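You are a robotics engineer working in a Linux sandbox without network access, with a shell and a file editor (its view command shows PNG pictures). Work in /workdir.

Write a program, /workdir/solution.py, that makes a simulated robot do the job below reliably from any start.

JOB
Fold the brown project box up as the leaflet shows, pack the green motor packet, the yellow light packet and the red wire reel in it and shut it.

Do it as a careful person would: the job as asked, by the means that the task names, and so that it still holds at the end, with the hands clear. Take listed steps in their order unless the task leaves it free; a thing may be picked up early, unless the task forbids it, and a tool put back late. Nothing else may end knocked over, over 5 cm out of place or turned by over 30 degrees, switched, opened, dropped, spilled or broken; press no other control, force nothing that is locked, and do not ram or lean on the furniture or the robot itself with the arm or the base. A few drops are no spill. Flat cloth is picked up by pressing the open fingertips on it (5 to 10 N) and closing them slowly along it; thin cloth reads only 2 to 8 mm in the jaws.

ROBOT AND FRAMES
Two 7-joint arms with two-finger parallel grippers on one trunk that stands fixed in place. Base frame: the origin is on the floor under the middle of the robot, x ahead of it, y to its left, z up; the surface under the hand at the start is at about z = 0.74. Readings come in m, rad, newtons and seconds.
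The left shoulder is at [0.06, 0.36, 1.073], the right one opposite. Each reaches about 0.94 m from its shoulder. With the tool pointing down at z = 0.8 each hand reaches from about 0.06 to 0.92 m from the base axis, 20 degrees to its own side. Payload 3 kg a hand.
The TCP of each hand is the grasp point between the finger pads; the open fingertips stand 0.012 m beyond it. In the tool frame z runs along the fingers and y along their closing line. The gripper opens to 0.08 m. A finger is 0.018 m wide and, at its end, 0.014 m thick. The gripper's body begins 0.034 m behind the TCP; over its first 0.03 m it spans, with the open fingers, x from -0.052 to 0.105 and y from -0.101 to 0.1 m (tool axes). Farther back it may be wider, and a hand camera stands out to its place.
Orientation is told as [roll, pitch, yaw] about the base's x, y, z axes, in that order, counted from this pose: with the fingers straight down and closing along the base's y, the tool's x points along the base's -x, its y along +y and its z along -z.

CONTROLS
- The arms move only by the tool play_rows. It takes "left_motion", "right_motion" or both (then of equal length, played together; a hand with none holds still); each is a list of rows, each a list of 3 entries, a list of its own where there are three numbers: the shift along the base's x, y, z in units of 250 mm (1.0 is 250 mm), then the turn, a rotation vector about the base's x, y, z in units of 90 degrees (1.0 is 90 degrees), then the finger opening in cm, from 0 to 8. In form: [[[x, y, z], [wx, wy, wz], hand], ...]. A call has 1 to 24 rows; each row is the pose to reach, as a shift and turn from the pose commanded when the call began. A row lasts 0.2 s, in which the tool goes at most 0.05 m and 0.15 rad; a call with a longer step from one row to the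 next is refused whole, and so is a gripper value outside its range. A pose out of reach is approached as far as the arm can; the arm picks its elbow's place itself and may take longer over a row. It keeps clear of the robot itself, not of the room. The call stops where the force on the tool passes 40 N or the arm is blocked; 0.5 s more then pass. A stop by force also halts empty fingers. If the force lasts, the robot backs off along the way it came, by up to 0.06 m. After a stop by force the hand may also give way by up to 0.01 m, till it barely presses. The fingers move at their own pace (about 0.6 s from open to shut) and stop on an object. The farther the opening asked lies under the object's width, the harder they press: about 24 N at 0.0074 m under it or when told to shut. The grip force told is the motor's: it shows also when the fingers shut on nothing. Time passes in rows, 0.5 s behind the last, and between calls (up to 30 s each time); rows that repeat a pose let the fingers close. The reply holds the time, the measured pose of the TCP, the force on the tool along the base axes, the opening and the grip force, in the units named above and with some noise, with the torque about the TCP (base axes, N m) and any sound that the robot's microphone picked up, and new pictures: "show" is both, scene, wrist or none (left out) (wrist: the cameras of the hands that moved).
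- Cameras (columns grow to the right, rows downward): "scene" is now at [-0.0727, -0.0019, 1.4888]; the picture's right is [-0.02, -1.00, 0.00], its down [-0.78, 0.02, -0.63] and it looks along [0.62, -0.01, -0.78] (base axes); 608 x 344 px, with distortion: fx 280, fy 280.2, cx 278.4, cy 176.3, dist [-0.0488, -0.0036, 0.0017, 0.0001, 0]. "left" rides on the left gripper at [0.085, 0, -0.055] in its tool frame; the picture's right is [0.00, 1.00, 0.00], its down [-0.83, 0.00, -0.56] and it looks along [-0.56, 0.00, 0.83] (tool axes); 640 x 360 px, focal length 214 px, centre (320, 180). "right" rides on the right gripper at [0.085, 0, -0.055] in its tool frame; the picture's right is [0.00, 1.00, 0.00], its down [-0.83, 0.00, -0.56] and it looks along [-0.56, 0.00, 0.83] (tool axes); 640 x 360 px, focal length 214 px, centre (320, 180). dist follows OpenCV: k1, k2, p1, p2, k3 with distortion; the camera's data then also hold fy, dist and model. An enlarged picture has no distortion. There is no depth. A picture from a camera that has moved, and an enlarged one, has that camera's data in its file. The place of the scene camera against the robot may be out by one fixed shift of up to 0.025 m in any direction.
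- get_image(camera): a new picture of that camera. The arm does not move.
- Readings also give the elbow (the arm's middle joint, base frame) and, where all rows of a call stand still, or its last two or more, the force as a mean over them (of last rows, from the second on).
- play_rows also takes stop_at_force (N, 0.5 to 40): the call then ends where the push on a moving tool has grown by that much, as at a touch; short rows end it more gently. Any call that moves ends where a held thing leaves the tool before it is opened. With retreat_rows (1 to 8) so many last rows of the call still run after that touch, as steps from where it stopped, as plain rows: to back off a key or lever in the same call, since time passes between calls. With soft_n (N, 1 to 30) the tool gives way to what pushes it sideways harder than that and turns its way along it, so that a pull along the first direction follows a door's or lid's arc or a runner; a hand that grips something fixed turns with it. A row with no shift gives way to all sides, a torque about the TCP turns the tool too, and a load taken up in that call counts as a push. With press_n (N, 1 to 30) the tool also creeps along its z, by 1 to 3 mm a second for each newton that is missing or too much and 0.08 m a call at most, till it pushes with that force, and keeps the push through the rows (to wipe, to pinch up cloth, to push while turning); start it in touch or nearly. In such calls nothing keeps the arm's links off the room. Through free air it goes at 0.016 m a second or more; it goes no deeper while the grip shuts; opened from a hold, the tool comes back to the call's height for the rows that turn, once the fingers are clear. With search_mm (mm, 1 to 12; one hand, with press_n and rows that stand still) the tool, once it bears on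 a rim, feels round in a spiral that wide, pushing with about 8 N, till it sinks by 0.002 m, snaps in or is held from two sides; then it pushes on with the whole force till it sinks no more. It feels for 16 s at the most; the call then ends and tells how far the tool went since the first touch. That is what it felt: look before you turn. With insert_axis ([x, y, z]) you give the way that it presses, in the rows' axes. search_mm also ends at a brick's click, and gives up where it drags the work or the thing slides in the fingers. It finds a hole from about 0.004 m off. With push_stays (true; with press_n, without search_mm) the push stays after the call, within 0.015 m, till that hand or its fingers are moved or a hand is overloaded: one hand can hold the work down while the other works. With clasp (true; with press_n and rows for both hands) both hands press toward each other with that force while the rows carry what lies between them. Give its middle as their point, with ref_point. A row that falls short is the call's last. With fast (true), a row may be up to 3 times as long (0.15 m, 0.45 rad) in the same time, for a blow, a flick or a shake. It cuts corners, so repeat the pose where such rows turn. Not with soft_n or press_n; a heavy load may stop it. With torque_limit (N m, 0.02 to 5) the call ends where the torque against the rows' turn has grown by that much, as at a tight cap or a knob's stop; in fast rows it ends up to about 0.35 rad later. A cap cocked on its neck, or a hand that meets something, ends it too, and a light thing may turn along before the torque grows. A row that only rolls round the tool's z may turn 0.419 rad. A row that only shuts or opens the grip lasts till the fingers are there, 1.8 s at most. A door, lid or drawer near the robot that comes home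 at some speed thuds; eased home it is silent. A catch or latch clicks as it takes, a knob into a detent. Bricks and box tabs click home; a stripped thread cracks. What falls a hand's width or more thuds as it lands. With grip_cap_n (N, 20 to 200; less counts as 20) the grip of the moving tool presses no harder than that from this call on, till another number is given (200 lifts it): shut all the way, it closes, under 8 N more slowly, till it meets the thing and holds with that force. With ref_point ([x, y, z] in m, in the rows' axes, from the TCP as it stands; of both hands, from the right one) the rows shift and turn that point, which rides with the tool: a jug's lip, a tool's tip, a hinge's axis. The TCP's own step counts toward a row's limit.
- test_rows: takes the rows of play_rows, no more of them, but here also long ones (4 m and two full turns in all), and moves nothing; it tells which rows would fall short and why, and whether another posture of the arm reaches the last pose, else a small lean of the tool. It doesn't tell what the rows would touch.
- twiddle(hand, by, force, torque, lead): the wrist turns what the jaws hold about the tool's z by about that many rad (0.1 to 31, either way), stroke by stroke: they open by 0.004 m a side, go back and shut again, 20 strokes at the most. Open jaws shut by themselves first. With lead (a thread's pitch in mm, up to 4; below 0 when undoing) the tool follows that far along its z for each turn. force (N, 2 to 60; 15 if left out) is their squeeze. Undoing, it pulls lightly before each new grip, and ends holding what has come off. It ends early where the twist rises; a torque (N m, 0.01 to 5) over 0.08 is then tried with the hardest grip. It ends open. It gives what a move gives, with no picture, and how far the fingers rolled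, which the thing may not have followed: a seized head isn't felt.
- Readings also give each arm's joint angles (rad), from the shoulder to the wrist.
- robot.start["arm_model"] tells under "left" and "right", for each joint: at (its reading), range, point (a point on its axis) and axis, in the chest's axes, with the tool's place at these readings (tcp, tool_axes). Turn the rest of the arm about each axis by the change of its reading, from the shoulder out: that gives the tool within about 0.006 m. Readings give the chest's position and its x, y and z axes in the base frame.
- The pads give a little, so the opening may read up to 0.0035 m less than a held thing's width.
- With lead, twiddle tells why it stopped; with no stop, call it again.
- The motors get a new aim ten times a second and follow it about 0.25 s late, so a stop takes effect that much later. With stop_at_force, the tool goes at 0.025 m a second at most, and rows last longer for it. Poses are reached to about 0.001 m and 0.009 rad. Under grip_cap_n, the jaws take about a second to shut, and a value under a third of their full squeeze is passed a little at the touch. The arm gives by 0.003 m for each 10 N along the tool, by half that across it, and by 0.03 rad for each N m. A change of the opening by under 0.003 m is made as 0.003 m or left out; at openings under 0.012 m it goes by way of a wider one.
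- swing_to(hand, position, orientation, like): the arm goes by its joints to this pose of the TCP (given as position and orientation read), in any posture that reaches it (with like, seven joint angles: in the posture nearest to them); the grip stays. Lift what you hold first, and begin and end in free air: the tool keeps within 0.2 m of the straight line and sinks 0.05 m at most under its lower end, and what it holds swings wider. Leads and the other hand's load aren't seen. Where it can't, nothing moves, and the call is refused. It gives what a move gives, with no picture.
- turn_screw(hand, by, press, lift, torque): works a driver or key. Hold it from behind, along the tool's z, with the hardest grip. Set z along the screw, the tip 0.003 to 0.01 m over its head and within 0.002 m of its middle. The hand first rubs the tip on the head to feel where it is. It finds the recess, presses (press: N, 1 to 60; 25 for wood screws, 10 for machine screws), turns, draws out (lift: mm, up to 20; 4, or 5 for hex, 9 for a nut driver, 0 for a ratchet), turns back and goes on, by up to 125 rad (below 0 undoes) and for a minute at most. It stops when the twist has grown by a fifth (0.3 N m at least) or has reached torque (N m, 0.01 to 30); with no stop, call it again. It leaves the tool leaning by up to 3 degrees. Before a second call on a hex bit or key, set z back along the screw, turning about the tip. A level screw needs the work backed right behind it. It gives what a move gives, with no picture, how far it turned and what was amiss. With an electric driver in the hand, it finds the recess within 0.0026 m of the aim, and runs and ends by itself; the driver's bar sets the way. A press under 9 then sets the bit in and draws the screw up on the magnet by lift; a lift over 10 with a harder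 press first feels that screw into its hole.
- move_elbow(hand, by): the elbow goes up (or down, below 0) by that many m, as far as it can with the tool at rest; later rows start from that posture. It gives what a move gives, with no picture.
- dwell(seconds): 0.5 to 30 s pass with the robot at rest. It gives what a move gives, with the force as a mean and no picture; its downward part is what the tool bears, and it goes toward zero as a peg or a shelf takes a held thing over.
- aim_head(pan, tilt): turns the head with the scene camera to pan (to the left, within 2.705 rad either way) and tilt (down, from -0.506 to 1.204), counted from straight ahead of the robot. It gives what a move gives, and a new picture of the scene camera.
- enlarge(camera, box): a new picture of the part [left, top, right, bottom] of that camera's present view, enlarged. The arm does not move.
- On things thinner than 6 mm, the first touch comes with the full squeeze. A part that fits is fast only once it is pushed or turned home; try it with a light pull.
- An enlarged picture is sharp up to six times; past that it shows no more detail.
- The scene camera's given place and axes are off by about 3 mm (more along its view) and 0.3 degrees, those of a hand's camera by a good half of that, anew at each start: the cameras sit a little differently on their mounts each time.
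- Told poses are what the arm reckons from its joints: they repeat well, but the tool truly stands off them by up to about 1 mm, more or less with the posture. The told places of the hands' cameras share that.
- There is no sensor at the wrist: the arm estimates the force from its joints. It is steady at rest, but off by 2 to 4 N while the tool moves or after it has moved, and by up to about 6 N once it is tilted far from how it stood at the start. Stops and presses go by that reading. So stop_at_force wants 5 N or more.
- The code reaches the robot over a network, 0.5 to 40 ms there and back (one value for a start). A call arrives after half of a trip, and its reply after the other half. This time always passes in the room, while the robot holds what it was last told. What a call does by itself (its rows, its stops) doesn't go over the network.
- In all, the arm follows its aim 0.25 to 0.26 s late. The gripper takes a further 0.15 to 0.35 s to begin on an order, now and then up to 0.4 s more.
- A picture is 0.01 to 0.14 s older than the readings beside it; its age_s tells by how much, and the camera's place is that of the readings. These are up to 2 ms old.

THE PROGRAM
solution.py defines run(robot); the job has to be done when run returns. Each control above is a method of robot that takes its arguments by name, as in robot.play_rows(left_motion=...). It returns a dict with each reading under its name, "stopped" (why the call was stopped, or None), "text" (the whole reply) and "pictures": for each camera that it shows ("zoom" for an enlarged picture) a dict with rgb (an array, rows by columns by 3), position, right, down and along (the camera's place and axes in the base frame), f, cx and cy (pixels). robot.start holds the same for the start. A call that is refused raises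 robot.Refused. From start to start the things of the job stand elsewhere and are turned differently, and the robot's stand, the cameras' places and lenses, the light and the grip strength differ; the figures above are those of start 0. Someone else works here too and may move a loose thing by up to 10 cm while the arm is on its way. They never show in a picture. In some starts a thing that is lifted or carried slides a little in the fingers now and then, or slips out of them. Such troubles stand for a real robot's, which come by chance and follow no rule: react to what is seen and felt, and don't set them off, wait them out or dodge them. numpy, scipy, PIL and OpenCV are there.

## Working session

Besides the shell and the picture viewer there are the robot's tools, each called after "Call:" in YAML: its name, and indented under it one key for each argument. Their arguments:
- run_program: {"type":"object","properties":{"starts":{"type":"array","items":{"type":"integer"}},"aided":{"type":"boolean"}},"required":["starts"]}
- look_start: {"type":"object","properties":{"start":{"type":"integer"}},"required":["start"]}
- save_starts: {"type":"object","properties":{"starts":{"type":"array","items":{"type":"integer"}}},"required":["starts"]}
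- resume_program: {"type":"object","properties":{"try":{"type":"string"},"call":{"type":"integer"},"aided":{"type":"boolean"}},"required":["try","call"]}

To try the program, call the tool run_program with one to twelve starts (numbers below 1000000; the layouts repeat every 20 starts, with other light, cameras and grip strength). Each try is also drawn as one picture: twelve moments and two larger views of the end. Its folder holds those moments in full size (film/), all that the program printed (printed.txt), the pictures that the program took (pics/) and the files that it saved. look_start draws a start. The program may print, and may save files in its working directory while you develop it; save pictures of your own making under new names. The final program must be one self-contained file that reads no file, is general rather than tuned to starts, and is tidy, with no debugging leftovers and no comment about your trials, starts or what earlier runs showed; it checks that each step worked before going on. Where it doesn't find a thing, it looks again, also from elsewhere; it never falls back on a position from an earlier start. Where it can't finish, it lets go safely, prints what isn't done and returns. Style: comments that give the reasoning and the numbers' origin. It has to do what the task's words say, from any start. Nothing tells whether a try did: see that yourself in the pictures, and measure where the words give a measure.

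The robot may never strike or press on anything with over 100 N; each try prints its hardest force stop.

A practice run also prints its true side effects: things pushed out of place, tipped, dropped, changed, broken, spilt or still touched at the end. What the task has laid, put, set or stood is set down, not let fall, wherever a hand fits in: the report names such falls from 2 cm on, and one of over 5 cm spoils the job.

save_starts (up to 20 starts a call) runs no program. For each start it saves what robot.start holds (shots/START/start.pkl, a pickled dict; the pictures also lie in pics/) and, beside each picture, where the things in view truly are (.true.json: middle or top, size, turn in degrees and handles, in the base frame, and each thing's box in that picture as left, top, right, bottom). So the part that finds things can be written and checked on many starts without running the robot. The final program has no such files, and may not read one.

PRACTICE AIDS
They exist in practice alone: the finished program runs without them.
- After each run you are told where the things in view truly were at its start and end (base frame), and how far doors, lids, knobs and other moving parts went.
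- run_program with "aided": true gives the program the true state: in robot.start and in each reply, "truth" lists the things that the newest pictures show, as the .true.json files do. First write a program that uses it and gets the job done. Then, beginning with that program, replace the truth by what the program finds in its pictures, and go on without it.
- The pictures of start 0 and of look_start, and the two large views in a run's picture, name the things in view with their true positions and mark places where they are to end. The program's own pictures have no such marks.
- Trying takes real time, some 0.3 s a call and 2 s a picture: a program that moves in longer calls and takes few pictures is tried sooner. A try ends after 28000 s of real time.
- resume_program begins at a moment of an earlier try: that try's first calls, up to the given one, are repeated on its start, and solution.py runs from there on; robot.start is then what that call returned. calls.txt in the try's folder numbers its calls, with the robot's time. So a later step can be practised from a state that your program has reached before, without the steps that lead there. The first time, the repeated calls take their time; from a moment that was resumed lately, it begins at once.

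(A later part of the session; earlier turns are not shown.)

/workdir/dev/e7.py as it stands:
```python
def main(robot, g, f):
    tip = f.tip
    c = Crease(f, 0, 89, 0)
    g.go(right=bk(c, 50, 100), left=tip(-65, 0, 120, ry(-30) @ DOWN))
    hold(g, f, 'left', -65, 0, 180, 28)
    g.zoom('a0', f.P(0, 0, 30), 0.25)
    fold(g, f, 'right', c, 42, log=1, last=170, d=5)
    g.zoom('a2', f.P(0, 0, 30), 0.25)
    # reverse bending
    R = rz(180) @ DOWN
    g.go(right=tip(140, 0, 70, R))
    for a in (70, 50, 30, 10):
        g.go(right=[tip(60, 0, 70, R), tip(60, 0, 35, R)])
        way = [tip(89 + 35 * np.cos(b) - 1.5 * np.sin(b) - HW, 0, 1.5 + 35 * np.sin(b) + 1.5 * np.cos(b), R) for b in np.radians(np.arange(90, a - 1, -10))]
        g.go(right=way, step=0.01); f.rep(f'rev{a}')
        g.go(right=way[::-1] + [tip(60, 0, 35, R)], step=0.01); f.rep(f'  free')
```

View /workdir/pics/m.png

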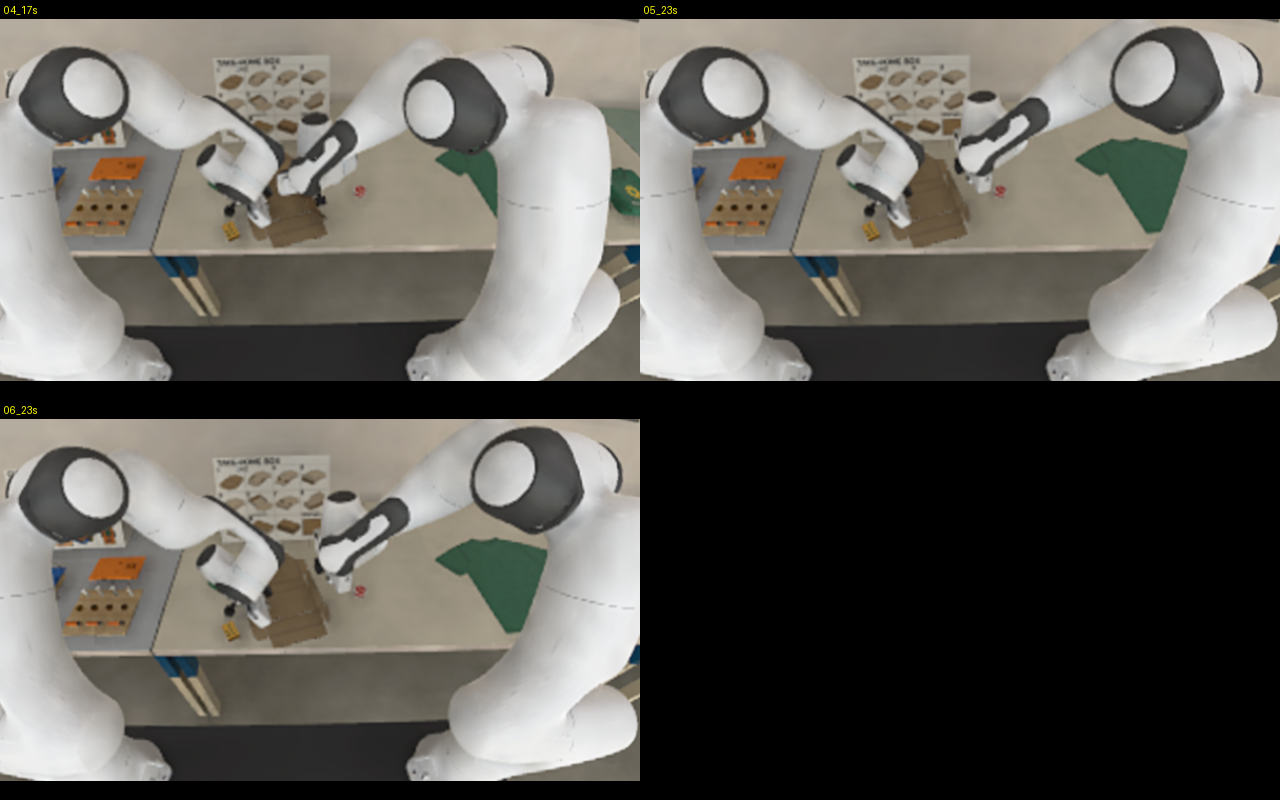

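View /workdir/runs/021_start0/a2.png

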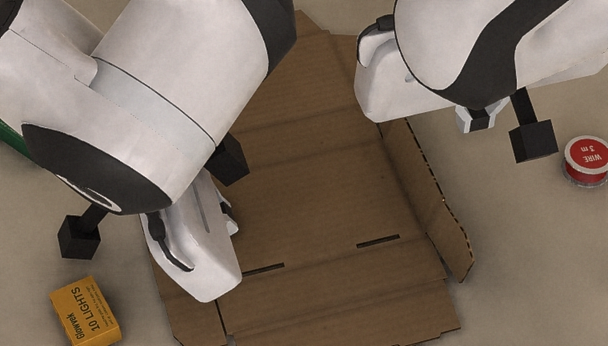

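```bash
cd /workdir
python3 - <<'EOF'
import json,glob,numpy as np
for s in range(20):
    T={}
    for f in glob.glob(f'shots/{s}/pics/*.true.json'):
        for t in json.load(open(f))['things']: T[t['name']]=t
    b=T['brown project box']
    o=f"{s:2d} box {b['centre'][0]:.2f},{b['centre'][1]:.2f} y{b['yaw']:.0f}"
    for n,k in (('green motor packet','G'),('yellow light packet','Y'),('red wire reel','R'),('box leaflet','L')):
        if n in T: o+=f" {k} {T[n]['centre'][0]:.2f},{T[n]['centre'][1]:.2f}"+(f" y{T[n]['yaw']:.0f} {T[n]['size']} z{T[n]['centre'][2]}" if k=='L' else '')
    print(o)
EOF
```

```text
 0 box 0.54,0.00 y-74 G 0.62,0.23 Y 0.43,0.17 R 0.58,-0.24
 1 box 0.62,0.04 y93 G 0.71,0.28 Y 0.51,0.27 R 0.42,-0.25
 2 box 0.47,-0.05 y-107 G 0.33,0.18 Y 0.56,0.13 R 0.57,-0.36 L 0.84,-0.17 y-88 [0.42, 0.193, 0.265] z0.873
 3 box 0.54,-0.04 y-95 G 0.61,0.21 Y 0.45,0.17 R 0.44,-0.29
 4 box 0.63,0.07 y-119 G 0.74,0.32 Y 0.54,0.29 R 0.58,-0.12
 5 box 0.47,-0.00 y55 G 0.49,0.27 Y 0.59,0.26 R 0.34,-0.16 L 0.81,0.16 y-87 [0.42, 0.193, 0.265] z0.873
 6 box 0.41,-0.05 y-77 G 0.38,0.14 Y 0.57,0.18 R 0.59,-0.21 L 0.84,-0.12 y-104 [0.42, 0.193, 0.265] z0.873
 7 box 0.42,0.01 y-104 G 0.55,0.37 Y 0.50,0.24 R 0.34,-0.21
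 8 box 0.60,-0.05 y90 G 0.36,0.10 Y 0.48,0.29 R 0.48,-0.23
 9 box 0.62,-0.01 y48 G 0.58,0.34 Y 0.70,0.21 R 0.44,-0.16 L 0.91,-0.09 y-87 [0.42, 0.193, 0.265] z0.873
10 box 0.45,-0.04 y61 G 0.40,0.21 Y 0.54,0.21 R 0.50,-0.29 L 0.78,-0.19 y-100 [0.42, 0.193, 0.265] z0.873
11 box 0.51,0.06 y112 G 0.38,0.32 Y 0.50,0.26 R 0.39,-0.19
12 box 0.45,0.11 y-84 G 0.38,0.33 Y 0.59,0.30 R 0.46,-0.10 L 0.83,-0.06 y-91 [0.42, 0.193, 0.265] z0.873
13 box 0.62,-0.07 y-113 G 0.52,0.22 Y 0.69,0.15 R 0.44,-0.21
14 box 0.59,-0.11 y-59 G 0.58,0.10 Y 0.78,0.11 R 0.56,-0.33
15 box 0.46,0.01 y-110 G 0.38,0.21 Y 0.58,0.19 R 0.37,-0.16
16 box 0.43,-0.05 y-81 G 0.33,0.13 Y 0.48,0.14 R 0.43,-0.29
17 box 0.50,0.04 y-57 G 0.38,0.27 Y 0.49,0.28 R 0.53,-0.17
18 box 0.49,-0.18 y-65 G 0.59,0.13 Y 0.43,0.07 R 0.59,-0.35
19 box 0.48,0.08 y110 G 0.38,0.28 Y 0.57,0.34 R 0.45,-0.15 L 0.78,0.01 y-104 [0.42, 0.193, 0.265] z0.873
```

View /workdir/pics/all.png

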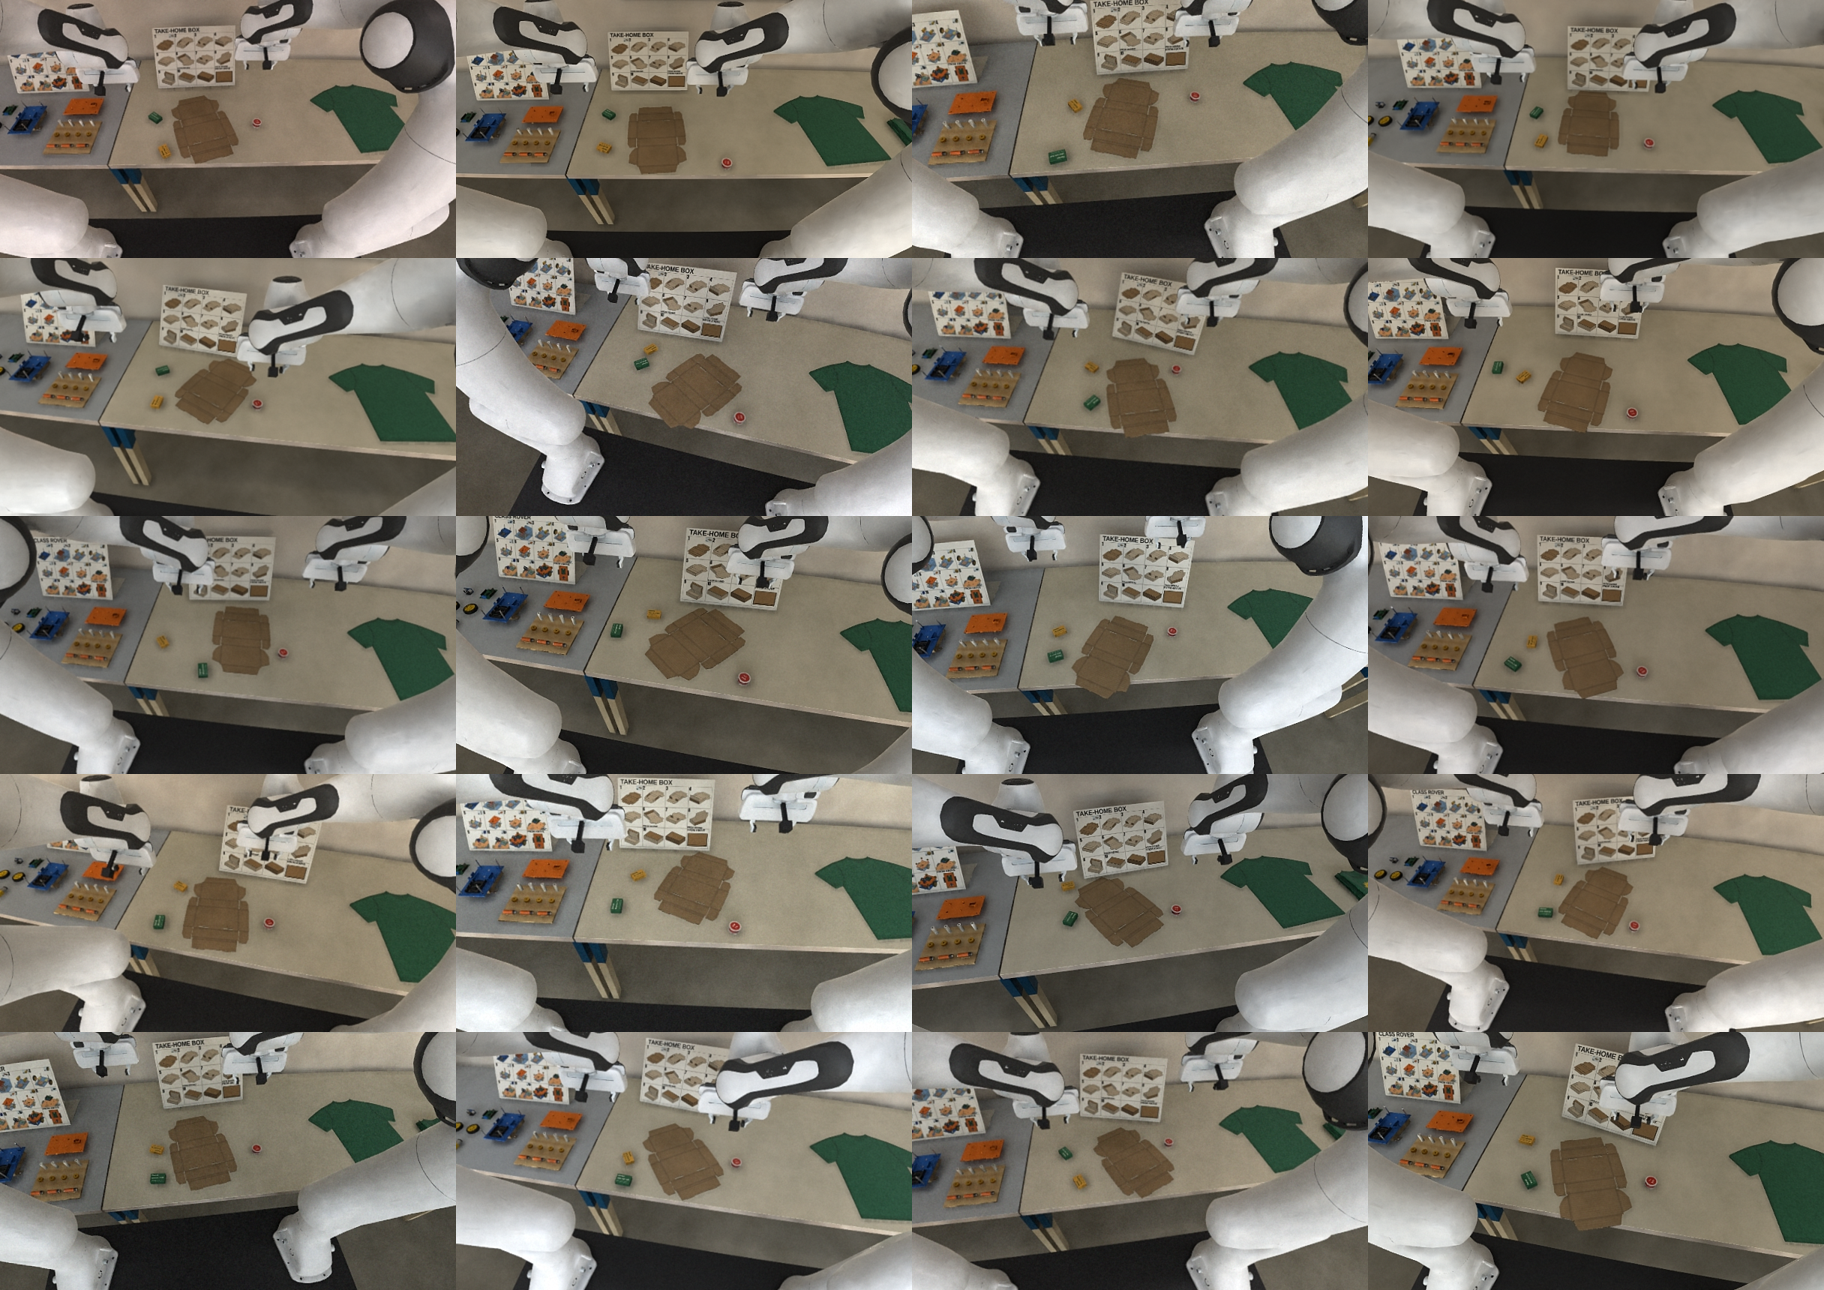

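```bash
cd /workdir
cat > dev/core.py <<'EOF'
import numpy as np
from collections import namedtuple
from scipy.spatial.transform import Rotation as Rot
from PIL import Image
np.set_printoptions(precision=1, suppress=True, linewidth=200)
DOWN = np.diag([-1., 1., -1.])
TIP, HW, TH = 12.0, 8.7, 13.7
Pose = namedtuple('Pose', 'p R o')          # fingertip middle (mm), tool axes, opening (mm)
def rx(d): return Rot.from_euler('x', d, degrees=True).as_matrix()
def ry(d): return Rot.from_euler('y', d, degrees=True).as_matrix()
def rz(d): return Rot.from_euler('z', d, degrees=True).as_matrix()
def rv(R): return Rot.from_matrix(R).as_rotvec()
def mv(v): return Rot.from_rotvec(v).as_matrix()
def sind(a): return np.sin(np.radians(a))
def cosd(a): return np.cos(np.radians(a))
def wrap(a, mid=0.0): return (a - mid + 180) % 360 - 180 + mid
def moved(q, x=0, y=0, z=0, o=None): return Pose(q.p + [x, y, z], q.R, q.o if o is None else o)
class Quit(Exception): pass
class Frame:
    def __init__(s, x, y, z, yaw): s.c = np.array([x, y, z], float); s.yaw = yaw; s.B = rz(yaw)
    def point(s, x, y, z=0): return s.c + s.B @ np.array([x, y, z], float)
    def local(s, p): return s.B.T @ (np.array(p) - s.c)
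    def pose(s, x, y, z, yaw, o=0, lx=0, ly=0, ref=(0, 0)):
        L = s.B @ rx(-ly) @ ry(lx)
        return Pose(s.point(x, y, z) - L @ [ref[0], ref[1], 0], L @ rz(yaw) @ DOWN, o)
def heading(hand, R):
    z = -R[:, 2]; w = np.cross(z, [0, 0, 1]); n = np.linalg.norm(w)
    U = mv(w / n * np.arctan2(n, z[2])) if n > 1e-9 else np.eye(3)
    x = -(U @ R)[:, 0]
    return wrap(np.degrees(np.arctan2(x[1], x[0])), -35 if hand == 'left' else 35), U.T
class Rig:
    strict = True
    def __init__(s, robot):
        s.robot = robot; s.last = robot.start; s.n = 0; s.truth = {}; s.seen = []
        s.cmd = {h: s.pose(h) for h in ('left', 'right')}
        s.note(robot.start)
    def note(s, r):
        for t in r.get('truth', []) or []: s.truth[t['name'].replace('brown project box', 'box')] = t
        s.seen = [t['name'].replace('brown project box', 'box') for t in r.get('truth', []) or []]
    def pose(s, h):
        R = Rot.from_euler('xyz', s.last[h + '_orientation']).as_matrix() @ DOWN
        return Pose(np.array(s.last[h + '_position']) * 1000 + TIP * R[:, 2], R, s.last[h + '_opening'] * 1000)
    def force(s, h): return np.array(s.last[h + '_contact_force'])
    def sync(s, h): s.cmd[h] = s.pose(h)._replace(o=s.cmd[h].o)
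    def go(s, left=None, right=None, step=40, turn=0.13, **kw):
        ways = {h: (w if isinstance(w, list) else [w]) for h, w in (('left', left), ('right', right)) if w is not None}
        tcp = lambda q: q.p - TIP * q.R[:, 2]
        cur = {h: s.cmd[h] for h in ways}; rows = {h: [] for h in ways}
        for i in range(max(len(w) for w in ways.values())):
            nxt = {h: w[min(i, len(w) - 1)] for h, w in ways.items()}
            W = {h: rv(nxt[h].R @ cur[h].R.T) for h in ways}
            k = max(1, int(np.ceil(max(max(np.linalg.norm(nxt[h].p - cur[h].p) / step, np.linalg.norm(W[h]) / turn) for h in ways) - 1e-6)))
            for h in ways:
                rows[h] += [Pose(cur[h].p + (nxt[h].p - cur[h].p) * j / k, mv(W[h] * j / k) @ cur[h].R, nxt[h].o) for j in range(1, k + 1)]
            cur = nxt
        for a in range(0, len(next(iter(rows.values()))), 24):
            args = {h + '_motion': [[((tcp(q) - tcp(s.cmd[h])) / 250).tolist(), (rv(q.R @ s.cmd[h].R.T) / (np.pi / 2)).tolist(), float(np.clip(q.o / 10, 0, 8))] for q in rows[h][a:a + 24]] for h in rows}
            s.last = r = s.robot.play_rows(**args, **kw); s.note(r); s.n += 1
            for h in rows: s.cmd[h] = rows[h][a:a + 24][-1]
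            if 'click' in r['text']: print('CLICK')
            if r['stopped']:
                print('STOP', r['stopped'][:130])
                for h in rows: s.sync(h)
                if 'stop_at_force' not in kw and s.strict: raise Quit()
                return r
        return r
    def way(s, hand, q, high):
        a = s.cmd[hand]; (ya, La), (yb, Lb) = heading(hand, a.R), heading(hand, q.R)
        A = a.p.copy(); A[2] = max(A[2], high); B = q.p.copy(); B[2] = max(B[2], high)
        w = rv(Lb @ La.T)
        return [Pose(A, a.R, a.o)] + [Pose(A + (B - A) * t, mv(w * t) @ La @ rz(ya + (yb - ya) * t) @ DOWN, q.o) for t in (1 / 3, 2 / 3, 1)] + [q]
    def travel(s, high, **to): return s.go(**{h: s.way(h, q, high) for h, q in to.items()})
    def press(s, hand, n=22):
        s.go(**{hand: [s.cmd[hand]] * 6}, press_n=7, insert_axis=[0, 0, -1]); s.sync(hand)
        if n > 7: s.go(**{hand: [s.cmd[hand]] * 6}, press_n=n, push_stays=True, insert_axis=[0, 0, -1]); s.sync(hand)
    def zoom(s, name, pt, half=250, cam='scene'):
        if not hasattr(s, 'scene'):
            pics = s.robot.start.get('pictures') or {}
            if 'scene' not in pics:
                r = s.robot.get_image(camera='scene'); pics = r['pictures']; s.note(r); s.n += 1
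            s.scene = pics['scene']
        c = s.scene
        d = np.array(pt) / 1000 - c['position']; z = d @ c['along']
        u = c['cx'] + c['f'] * d @ c['right'] / z; v = c['cy'] + c['f'] * d @ c['down'] / z
        w = c['f'] * half / 1000 / z; hh = w * 346 / 608
        r = s.robot.enlarge(camera=cam, box=[int(u - w), int(v - hh), int(u + w), int(v + hh)]); s.n += 1
        s.note(r)
        if name: Image.fromarray(r['pictures']['zoom']['rgb']).save(name + '.png')
        return r
    def shot(s, name, cam):
        r = s.robot.get_image(camera=cam); s.note(r); s.n += 1
        Image.fromarray(r['pictures'][cam]['rgb']).save(name + '.png')
    def box(s):
        if 'box' not in s.truth: s.note(s.robot.get_image(camera='scene')); s.n += 1
        b = s.truth['box']; s.F = Frame(b['centre'][0] * 1000, b['centre'][1] * 1000, 740, b['yaw'])
        return s.F
    def rep(s, tag):
        b = s.truth['box']; F = s.F
        ab = lambda n: ''.join(w[0].upper() if w not in ('lid',) else 'Li' for w in n.split()[1:])
        I = lambda v: ','.join('%d' % round(x) for x in v)
        print(tag, '#%d' % s.n, 'box', I(F.local(np.array(b['centre']) * 1000)), 'y%g t%g' % (b['yaw'], b['tilt']), ' '.join('%s=%.0f' % (ab(n), s.truth[n]['now']) for n in sorted(s.truth) if 'now' in s.truth[n] and abs(s.truth[n]['now']) > 1.5 and n in s.seen),
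              *['| %s %s o%.0f F %s' % (h[0], I(F.local(s.pose(h).p)), s.pose(h).o, I(F.B.T @ s.force(h))) for h in ('left', 'right')])
def run(robot):
    g = Rig(robot); g.box()
    try: main(g)
    except Quit:
        g.zoom('zq', g.F.point(0, 40, 30)); g.rep('quit')
EOF
cat > dev/dry.py <<'EOF'
# offline run of solution.py with a perfect robot: prints the least gap between the hands and the least height of hand body/camera
import sys, json, glob, pickle, numpy as np
from scipy.spatial import cKDTree
from scipy.spatial.transform import Rotation as Rot
DOWN=np.diag([-1.,1,-1])
def boxpts(x0,x1,y0,y1,w0,w1,d=7):
    g=[np.linspace(a,b,max(2,int((b-a)/d)+1)) for a,b in((x0,x1),(y0,y1),(w0,w1))]
    P=np.array(np.meshgrid(*g,indexing='ij')).reshape(3,-1).T
    k=np.zeros(len(P),bool)
    for i in range(3): k|=(P[:,i]==g[i][0])|(P[:,i]==g[i][-1])
    return P[k]
def cyl(r,w0,w1): return np.array([[r*np.cos(a),r*np.sin(a),w] for a in np.linspace(0,6.28,36) for w in np.arange(w0,w1+1,10)])
BODY=np.vstack([boxpts(-20,20,-102,102,46,70),boxpts(-29,29,-102,102,70,110),boxpts(-52,-29,-13,13,57,93),cyl(44,120,170),cyl(50,180,290)]+
   [[[x,y,w] for x,w in((77,75),(96,68),(110,81),(90,94),(93,80),(60,100),(45,105)) for y in(-14,0,14)]])
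def hand(o):
    f=np.vstack([boxpts(-8.7,8.7,o/2,o/2+14,0,18),boxpts(-9,9,o/2+5,o/2+20,18,30),boxpts(-10.5,10.5,o/2+5,o/2+26,30,46)])
    return np.vstack([f,f*[1,-1,1]])
class Dry:
    class Refused(Exception): pass
    def __init__(s,start,box=None):
        s.start=pickle.load(open(f'/workdir/shots/{start}/start.pkl','rb')); T={}
        for f in glob.glob(f'/workdir/shots/{start}/pics/*.true.json'):
            for t in json.load(open(f))['things']: T[t['name']]=t
        if box: T['brown project box'].update(centre=[box[0],box[1],.741],yaw=box[2])
        s.start['truth']=list(T.values()); s.r=dict(s.start); s.r.update(stopped=None,text=''); s.n=0; s.t=0
        s.st={h:[np.array(s.start[h+'_position']),Rot.from_euler('xyz',s.start[h+'_orientation']).as_matrix()@DOWN,80] for h in('left','right')}
    def pts(s,h,q):
        p,R,o=q; T=lambda P:p*1000+(np.c_[P[:,:2],12-P[:,2]])@R.T
        return T(BODY),T(hand(o))
    def play_rows(s,left_motion=None,right_motion=None,**kw):
        M={h:m for h,m in(('left',left_motion),('right',right_motion)) if m}; q0={h:list(s.st[h]) for h in s.st}; s.n+=1
        gap=(999,0); low=999
        for i in range(len(next(iter(M.values())))):
            for h,m in M.items():
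                q=[q0[h][0]+np.array(m[i][0])*.25,Rot.from_rotvec(np.array(m[i][1])*np.pi/2).as_matrix()@q0[h][1],m[i][2]*10]
                if not kw.get('fast') and np.linalg.norm(q[0]-s.st[h][0])>.0501: print('  !! long row',s.n)
                s.st[h]=q
            A,B=s.pts('left',s.st['left']),s.pts('right',s.st['right'])
            d=cKDTree(np.vstack(A)).query(np.vstack(B),distance_upper_bound=60)[0].min(); gap=min(gap,(d,i)); low=min(low,A[0][:,2].min()-740,B[0][:,2].min()-740)
            s.t+=.2
        s.t+=.5
        if gap[0]<30 or low<25: print('  !! call %d gap %.0f at row %d, body low %.0f'%(s.n,gap[0],gap[1],low))
        for h in s.st:
            s.r[h+'_position']=s.st[h][0]; s.r[h+'_orientation']=Rot.from_matrix(s.st[h][1]@DOWN).as_euler('xyz'); s.r[h+'_opening']=s.st[h][2]/1000
        return dict(s.r)
    def get_image(s,camera): s.n+=1; return dict(s.r)
    def enlarge(s,**k): s.n+=1; r=dict(s.r); r['pictures']={'zoom':s.start['pictures']['scene']}; return r
    def dwell(s,**k): return dict(s.r)
if __name__=='__main__':
    import os; os.chdir('/tmp'); ns={'DRY':True}; exec(open('/workdir/solution.py').read(),ns)
    d=Dry(0,(.5,-.04,0)); 
    if '-v' not in sys.argv: ns['Rig'].rep=lambda s,t:print(t,s.n,end='; ')
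    ns['run'](d); print('\ntime %.0f'%d.t)
EOF
cat > dev/steps.py <<'EOF'
CX = {'left': -90, 'right': 90}     # closing line along X, camera away from the other hand
def rest(hand, F): return F.pose(-40, 330 if hand == 'left' else -290, 200, CX[hand], 80)
def item(g, name):
    t = g.truth[name]; return np.array(t['centre']) * 1000, t['yaw'], np.array(t['size']) * 1000
def carry(g, hand, name, to, yaw):
    c, a, size = item(g, name); T = Frame(0, 0, 740, 0)
    a = wrap(2 * a, 2 * yaw) / 2 if size[0] > size[1] + 5 else yaw
    g.travel(740 + 80, **{hand: T.pose(c[0], c[1], 5, a, 70)})
    g.go(**{hand: [g.cmd[hand]._replace(o=size[1] - 7)] * 2})
    g.travel(740 + 50, **{hand: T.pose(to[0], to[1], 8, yaw, size[1] - 7)})
    g.go(**{hand: [T.pose(to[0], to[1], 5, yaw, size[1] - 7)] * 2 + [T.pose(to[0], to[1], 5, yaw, 70)] * 4 + [T.pose(to[0], to[1], 80, yaw, 70)]})
def hold(g, hand, x, y, lean=0, o=80, n=22, high=90, yaw=None):
    q = g.F.pose(x, y, 5.5 + HW * abs(sind(lean)), CX[hand] if yaw is None else yaw, o, ly=lean)
    g.go(**{hand: g.way(hand, moved(q, z=8), 740 + high) + [moved(q, z=3), q]})
    g.press(hand, n)
def slide(g, hand, to, yaw):
    F = g.F; turn = wrap(to.yaw - F.yaw)
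    hold(g, hand, 0, 44, n=7, yaw=yaw)
    z = F.local(g.cmd[hand].p)[2]; a, b = F.point(0, 44), to.point(0, 44)
    n = int(np.ceil(max(abs(turn) / 6, np.linalg.norm(b - a) / 10, 1)))
    W = [Frame(*(a + (b - a) * t), F.yaw + turn * t).pose(0, 0, z, yaw, 80) for t in np.arange(1, n + 1) / n]
    g.go(**{hand: W}, press_n=10, insert_axis=[0, 0, -1]); g.sync(hand)
    g.go(**{hand: moved(g.cmd[hand], z=60)})
def polar(a, r, n=1.5): return r * cosd(a) + n * sind(a), 1.5 + r * sind(a) - n * cosd(a)
def lift_way(L, d, top=56):
    A = np.array([a for a in (3, 7, 12, 18, 25, 32, 40, 48, 56) if a <= top])
    D = np.interp(A, [0, 25, 56], [d, d + 0.5, 2])
    return [((L - e) * cosd(a), (L - e / 2) * sind(a)) for a, e in zip(A, D)]
def side(g, s, y=25, lean=15, d=6.5, last=142):
    P = lambda u, z: g.F.pose(s * (89 + u), y, z, 90, 0, ly=-lean, ref=(-s * TH, -HW))
    L = 42
    g.go(right=g.way('right', P(L + 8, 6), 740 + 70) + [P(L + 7, 3)])
    g.go(right=[P(L + 4, 0), P(L - d, 0)], step=2); g.rep('edge')
    g.go(right=[P(*w) for w in lift_way(L, d)]); g.rep('lifted')
    g.go(right=[P(*polar(a, 32)) for a in np.linspace(90, last, 6)], step=6); g.rep('over')
    g.go(right=[P(*polar(a, 32)) for a in (120, 100)] + [P(25, 34), P(35, 60)], step=12); g.rep('back')
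EOF
cat > dev/t1.py <<'EOF'
def main(g):
    W = Frame(500, -44, 740, 0)
    carry(g, 'left', 'yellow light packet', (430, 300), 0)
    carry(g, 'left', 'green motor packet', (560, 310), 0)
    carry(g, 'right', 'red wire reel', (560, -310), 0)
    g.travel(900, right=rest('right', W))
    slide(g, 'left', W, -90)
    g.zoom('a0', W.point(0, 40)); g.rep('slid'); g.box()
    hold(g, 'left', 0, 115)
    g.zoom('a1', W.point(0, 40)); g.rep('held')
    side(g, 1)
    side(g, -1)
    g.zoom('a2', W.point(0, 40)); g.rep('sides')
EOF
cat > dev/mk <<'EOF'
#!/bin/sh
cd /workdir/dev; cat core.py steps.py $1.py > ../solution.py; [ "$2" = n ] || python3 dry.py $2
EOF
chmod +x dev/mk; dev/mk t1
```

```text
slid 18; held 22;   !! call 24 gap 29 at row 8, body low 42
edge 24;   !! call 25 gap 20 at row 8, body low 44
lifted 25;   !! call 26 gap 17 at row 6, body low 51
over 26;   !! call 27 gap 17 at row 1, body low 51
back 27;   !! call 28 gap 4 at row 4, body low 45
  !! call 29 gap 29 at row 8, body low 42
edge 29;   !! call 30 gap 20 at row 8, body low 44
lifted 30;   !! call 31 gap 17 at row 6, body low 51
over 31;   !! call 32 gap 17 at row 1, body low 51
back 32; sides 33; 
time 67
```

```bash
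cd /workdir; python3 - <<'EOF'
s=open('dev/steps.py').read()
s=s.replace("def side(g, s, y=25, lean=15","def side(g, s, y=15, lean=15")
s=s.replace("g.go(right=g.way('right', P(L + 8, 6), 740 + 70) + [P(L + 7, 3)])","g.go(right=g.way('right', moved(P(L + 8, 60), y=-30), 740 + 70) + [P(L + 8, 50), P(L + 8, 6), P(L + 7, 3)])")
s=s.replace("[P(25, 34), P(35, 60)], step=12)","[P(25, 34), P(35, 60), moved(P(35, 65), y=-30)], step=12)")
open('dev/steps.py','w').write(s)
EOF
sed -i "s/hold(g, 'left', 0, 115)/hold(g, 'left', 0, 118)/" dev/t1.py; dev/mk t1
```

```text
slid 18; held 22; edge 24; lifted 25; over 26; back 27; edge 29; lifted 30; over 31; back 32; sides 33; 
time 69
```

Call:
run_program:
  starts: [0]
  aided: true

```text
start 0: the program ran to its end; ended at 76 s after 34 calls; force stops 0; side effects: hk box lid is still touched; picture: runs/022_start0/film.png
truly, at the start (base frame, m): brown project box middle [0.541, 0.001, 0.741], turned -74.0 degrees; green motor packet middle [0.624, 0.235, 0.75], turned -130.0 degrees; brown project box inside top [0.542, 0.002, 0.743], turned -74.0 degrees; yellow light packet middle [0.434, 0.17, 0.749], turned 28.0 degrees; red wire reel middle [0.583, -0.242, 0.75], turned 102.0 degrees; brown project box right back ear middle [0.646, -0.083, 0.741], turned to 0.0 degrees (shut 90.0, open 0.0); brown project box right side middle [0.571, -0.105, 0.741], turned to 0.0 degrees (shut 90.0, open 0.0); deck spacer middle [0.586, 0.52, 0.766], turned 90.0 degrees; brass thumb nut middle [0.526, 0.52, 0.754], turned 90.0 degrees; brown project box right lid wing middle [0.716, -0.052, 0.741], turned to 0.0 degrees (shut 90.0, open 0.0); brown project box left back ear middle [0.585, 0.129, 0.741],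 turned to 0.0 degrees (shut 90.0, open 0.0); brown project box right front ear middle [0.494, -0.127, 0.741], turned to -0.0 degrees (shut 90.0, open 0.0); rover battery middle [0.466, 0.527, 0.755], turned -90.0 degrees; brown project box left lid wing middle [0.661, 0.14, 0.741], turned to 0.0 degrees (shut 90.0, open 0.0); brown project box left side middle [0.51, 0.108, 0.741], turned to 0.0 degrees (shut 90.0, open 0.0); deck spacer middle [0.586, 0.57, 0.766], turned 90.0 degrees
truly, at the end (base frame, m): brown project box middle [0.485, -0.035, 0.742], turned -54.0 degrees; green motor packet middle [0.559, 0.31, 0.75], turned -180.0 degrees; brown project box inside top [0.487, -0.034, 0.743], turned -54.0 degrees; yellow light packet middle [0.43, 0.301, 0.749], turned 0.0 degrees; red wire reel middle [0.56, -0.311, 0.75], turned 102.0 degrees; brown project box lid middle [0.608, 0.054, 0.741], turned to 0.1 degrees (shut 90.0, open 0.0); brown project box back wall middle [0.549, 0.011, 0.741], turned to -0.1 degrees (shut 90.0, open 0.0); brown project box lid flap middle [0.664, 0.094, 0.741], turned to 0.0 degrees (shut 90.0, open 0.0); brown project box right back ear middle [0.605, -0.068, 0.761], turned to -0.3 degrees (shut 90.0, open 0.0); brown project box left lid wing middle [0.551, 0.136, 0.742], turned to 0.3 degrees (shut 90.0, open 0.0); brown project box right lid wing middle [0.669, -0.026, 0.742], turned to 0.3 degrees (shut 90.0, open 0.0); brown project box left back ear middle [0.484, 0.1, 0.742], turned to 0.3 degrees (shut 90.0, open 0.0); brown project box front wall middle [0.422, -0.08, 0.742], turned to 0.0 degrees (shut 90.0, open 0.0); brown project box left side middle [0.421, 0.055, 0.742], turned to 0.2 degrees (shut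 90.0, open 0.0); brown project box right side middle [0.542, -0.113, 0.762], turned to 67.7 degrees (shut 90.0, open 0.0); brown project box wall top middle [0.402, -0.095, 0.742], turned to -0.0 degrees (shut 90.0, open 0.0)
truly, parts that move: brown project box right back ear turns from 90 (shut) to 0 (open) degrees: 0 at the start, -0.3 to 0.3 on the way, -0.3 at the end; brown project box right side turns from 90 (shut) to 0 (open) degrees: 0 at the start, 0 to 134.7 on the way, 67.7 at the end; brown project box right lid wing turns from 90 (shut) to 0 (open) degrees: 0 at the start, 0 to 0.3 on the way, 0.3 at the end; brown project box left back ear turns from 90 (shut) to 0 (open) degrees: 0 at the start, 0 to 0.3 on the way, 0.3 at the end; brown project box right front ear turns from 90 (shut) to 0 (open) degrees: -0 at the start, -0.3 to -0 on the way, -0.3 at the end; brown project box left lid wing turns from 90 (shut) to 0 (open) degrees: 0 at the start, 0 to 0.3 on the way, 0.3 at the end; brown project box left side turns from 90 (shut) to 0 (open) degrees: 0 at the start, 0 to 0.2 on the way, 0.2 at the end; brown project box left front ear turns from 90 (shut) to 0 (open) degrees: -0 at the start, -0 to -0 on the way, 0 at the end
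slid #19 box 19,-63,1 y-54 t0  | l -11,-40,57 o80 F -2,1,-2 | r 300,-170,200 o80 F -1,0,0
held #23 box 0,0,1 y-54 t0  | l -1,117,3 o79 F -11,-2,24 | r 226,-197,201 o80 F -2,1,2
edge #25 box -1,-1,2 y-54 t0  | l -1,117,3 o79 F -10,-1,22 | r 144,22,3 o0 F 10,-2,0
lifted #26 box -1,0,1 y-54 t0 RS=51 | l -1,117,3 o79 F -10,-1,22 | r 128,22,37 o0 F 4,-2,1
over #27 box -1,0,1 y-54 t0 RS=135 | l -1,117,3 o79 F -9,-1,22 | r 79,24,27 o0 F 1,0,7
back #28 box -1,0,2 y-54 t0 RS=68 | l -1,117,3 o79 F -9,-1,22 | r 162,5,67 o0 F 0,0,3
edge #30 box -1,-1,2 y-54 t0 RS=68 | l -1,117,3 o79 F -9,-1,22 | r -26,5,68 o0 F -2,0,0
lifted #31 box -1,-1,2 y-54 t0 RS=68 | l 0,117,3 o79 F -9,-1,21 | r -21,5,89 o0 F 1,0,2
over #32 box -1,-1,2 y-54 t0 RS=68 | l 0,117,3 o79 F -9,-1,21 | r 26,5,77 o0 F 0,1,2
back #33 box -1,-1,2 y-54 t0 RS=68 | l 0,117,3 o79 F -8,-1,21 | r -23,5,90 o0 F 0,2,2
sides #34 box -1,-1,2 y-54 t0 RS=68 | l 0,117,3 o79 F -8,-1,21 | r -23,5,90 o0 F 0,2,2
```

```bash
cd /workdir/runs; for r in 017 018 019 020 021 022; do d=$(ls -d ${r}_*); echo $d $(stat -c '%y' $d/solution.py $d/printed.txt $d/film.png | cut -c12-19) $(tail -1 $d/calls.txt); done; stat -c '%y %n' ../dev/e6.py ../dev/e7.py ../dev/e8.py ../solution.py 022*/a?.png| cut -c12-19,36-; cat 022*/calls.txt | tr '\n' ';'
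```

```text
017_start0 13:50:53 13:54:18 00:00:00 65 82.4 s play_rows
018_start0 14:00:03 14:01:55 00:00:00 24 42.9 s play_rows
019_start0 14:04:48 14:06:30 00:00:00 27 43.7 s play_rows
020_start0 14:09:28 14:12:53 00:00:00 60 88.6 s play_rows
021_start0 14:15:09 14:16:43 00:00:00 24 43.4 s play_rows
022_start0 14:25:55 14:28:29 00:00:00 34 76.0 s enlarge
13:49:32 ../dev/e6.py
14:13:55 ../dev/e7.py
14:08:00 ../dev/e8.py
14:24:31 ../solution.py
14:27:11 022_start0/a0.png
14:27:27 022_start0/a1.png
14:28:29 022_start0/a2.png
1 2.9 s play_rows;2 4.5 s play_rows;3 7.0 s play_rows;4 9.5 s play_rows;5 12.4 s play_rows;6 13.9 s play_rows;7 17.0 s play_rows;8 19.7 s play_rows;9 22.0 s play_rows;10 23.5 s play_rows;11 25.4 s play_rows;12 28.0 s play_rows;13 32.1 s play_rows;14 37.4 s play_rows;15 38.9 s play_rows;16 40.6 s play_rows;17 43.8 s play_rows;18 44.8 s play_rows;19 44.8 s enlarge;20 48.2 s play_rows;21 50.0 s play_rows;22 51.7 s play_rows;23 51.7 s enlarge;24 55.4 s play_rows;25 57.7 s play_rows;26 60.0 s play_rows;27 62.3 s play_rows;28 65.4 s play_rows;29 67.5 s play_rows;30 69.8 s play_rows;31 71.7 s play_rows;32 74.1 s play_rows;33 76.0 s play_rows;34 76.0 s enlarge;
```

```bash
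cd /workdir
python3 - <<'EOF'
s=open('dev/steps.py').read()
a=s.index("def slide"); b=s.index("def polar")
s=s[:a]+'''ITEMS = {'green motor packet': 'left', 'yellow light packet': 'left', 'red wire reel': 'right'}
def park(g, W):
    mid = W.point(0, 44)[:2]
    for name, hand in ITEMS.items():
        c = item(g, name)[0][:2]
        if np.linalg.norm(c - mid) > 265: continue
        others = [item(g, n)[0][:2] for n in ITEMS if n != name]
        S = [mid + [x, y] for x in range(-100, 151, 10) for y in range(-330, 331, 10) if np.hypot(x, y) > 275 and all(np.linalg.norm(mid + [x, y] - o) > 95 for o in others)]
        to = min(S, key=lambda p: np.linalg.norm(p - c))
        carry(g, hand, name, to, CX[hand] / 90 * 0)
        g.truth[name]['centre'] = [to[0] / 1000, to[1] / 1000, 0.75]
def slide(g, to):
    F = g.F; turn = wrap(to.yaw - F.yaw); a, b = F.point(0, 44), to.point(0, 44)
    def at(t, z):
        G = Frame(*(a + (b - a) * t), to.yaw + turn * (t - 0.5))
        return {'left': G.pose(0, 90, z, -90), 'right': G.pose(0, -90, z, 90)}
    g.go(**{h: g.way(h, q, 740 + 90) + [moved(q, z=-6), moved(q, z=-8.5)] for h, q in at(0, 14).items()})
    g.go(**{h: [g.cmd[h]] * 4 for h in CX}, press_n=8, insert_axis=[0, 0, -1]); g.rep('pressed')
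    for h in CX: g.sync(h)
    z = np.mean([g.cmd[h].p[2] for h in CX]) - 740
    n = int(np.ceil(max(abs(turn) / 7, np.linalg.norm(b - a) / 12, 1)))
    W = [at(t, z) for t in np.arange(1, n + 1) / n]
    g.go(**{h: [w[h] for w in W] for h in CX}, press_n=8, insert_axis=[0, 0, -1]); g.rep('slid')
    for h in CX: g.sync(h)
    g.go(**{h: [moved(g.cmd[h], z=60), moved(g.cmd[h], y=-CX[h] * 1.3, z=90)] for h in CX})
'''+s[b:]
s=s.replace("g.travel(740 + 80, **{hand: T.pose(c[0], c[1], 5, a, 70)})\n    g.go(**{hand: [g.cmd[hand]._replace(o=size[1] - 7)] * 2})","q = T.pose(c[0], c[1], 5, a, 70)\n    g.go(**{hand: g.way(hand, q, 740 + 80) + [q]})\n    g.go(**{hand: [q._replace(o=size[1] - 7)]})")
open('dev/steps.py','w').write(s)
EOF
cat > dev/t1.py <<'EOF'
def main(g):
    m = g.F.point(0, 44)
    W = Frame(m[0] - 50, m[1] - 44, 740, 0)
    park(g, W)
    slide(g, W)
    g.zoom('a0', W.point(0, 40)); g.box(); g.rep('slid')
    hold(g, 'left', 0, 118)
    g.zoom('a1', W.point(0, 40)); g.rep('held')
    side(g, 1)
    side(g, -1)
    g.zoom('a2', W.point(0, 40)); g.rep('sides')
EOF
dev/mk t1
```

```text
pressed 6; slid 7; slid 9; held 13; edge 15; lifted 16; over 17; back 18; edge 20; lifted 21; over 22; back 23; sides 24; 
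time 50
```

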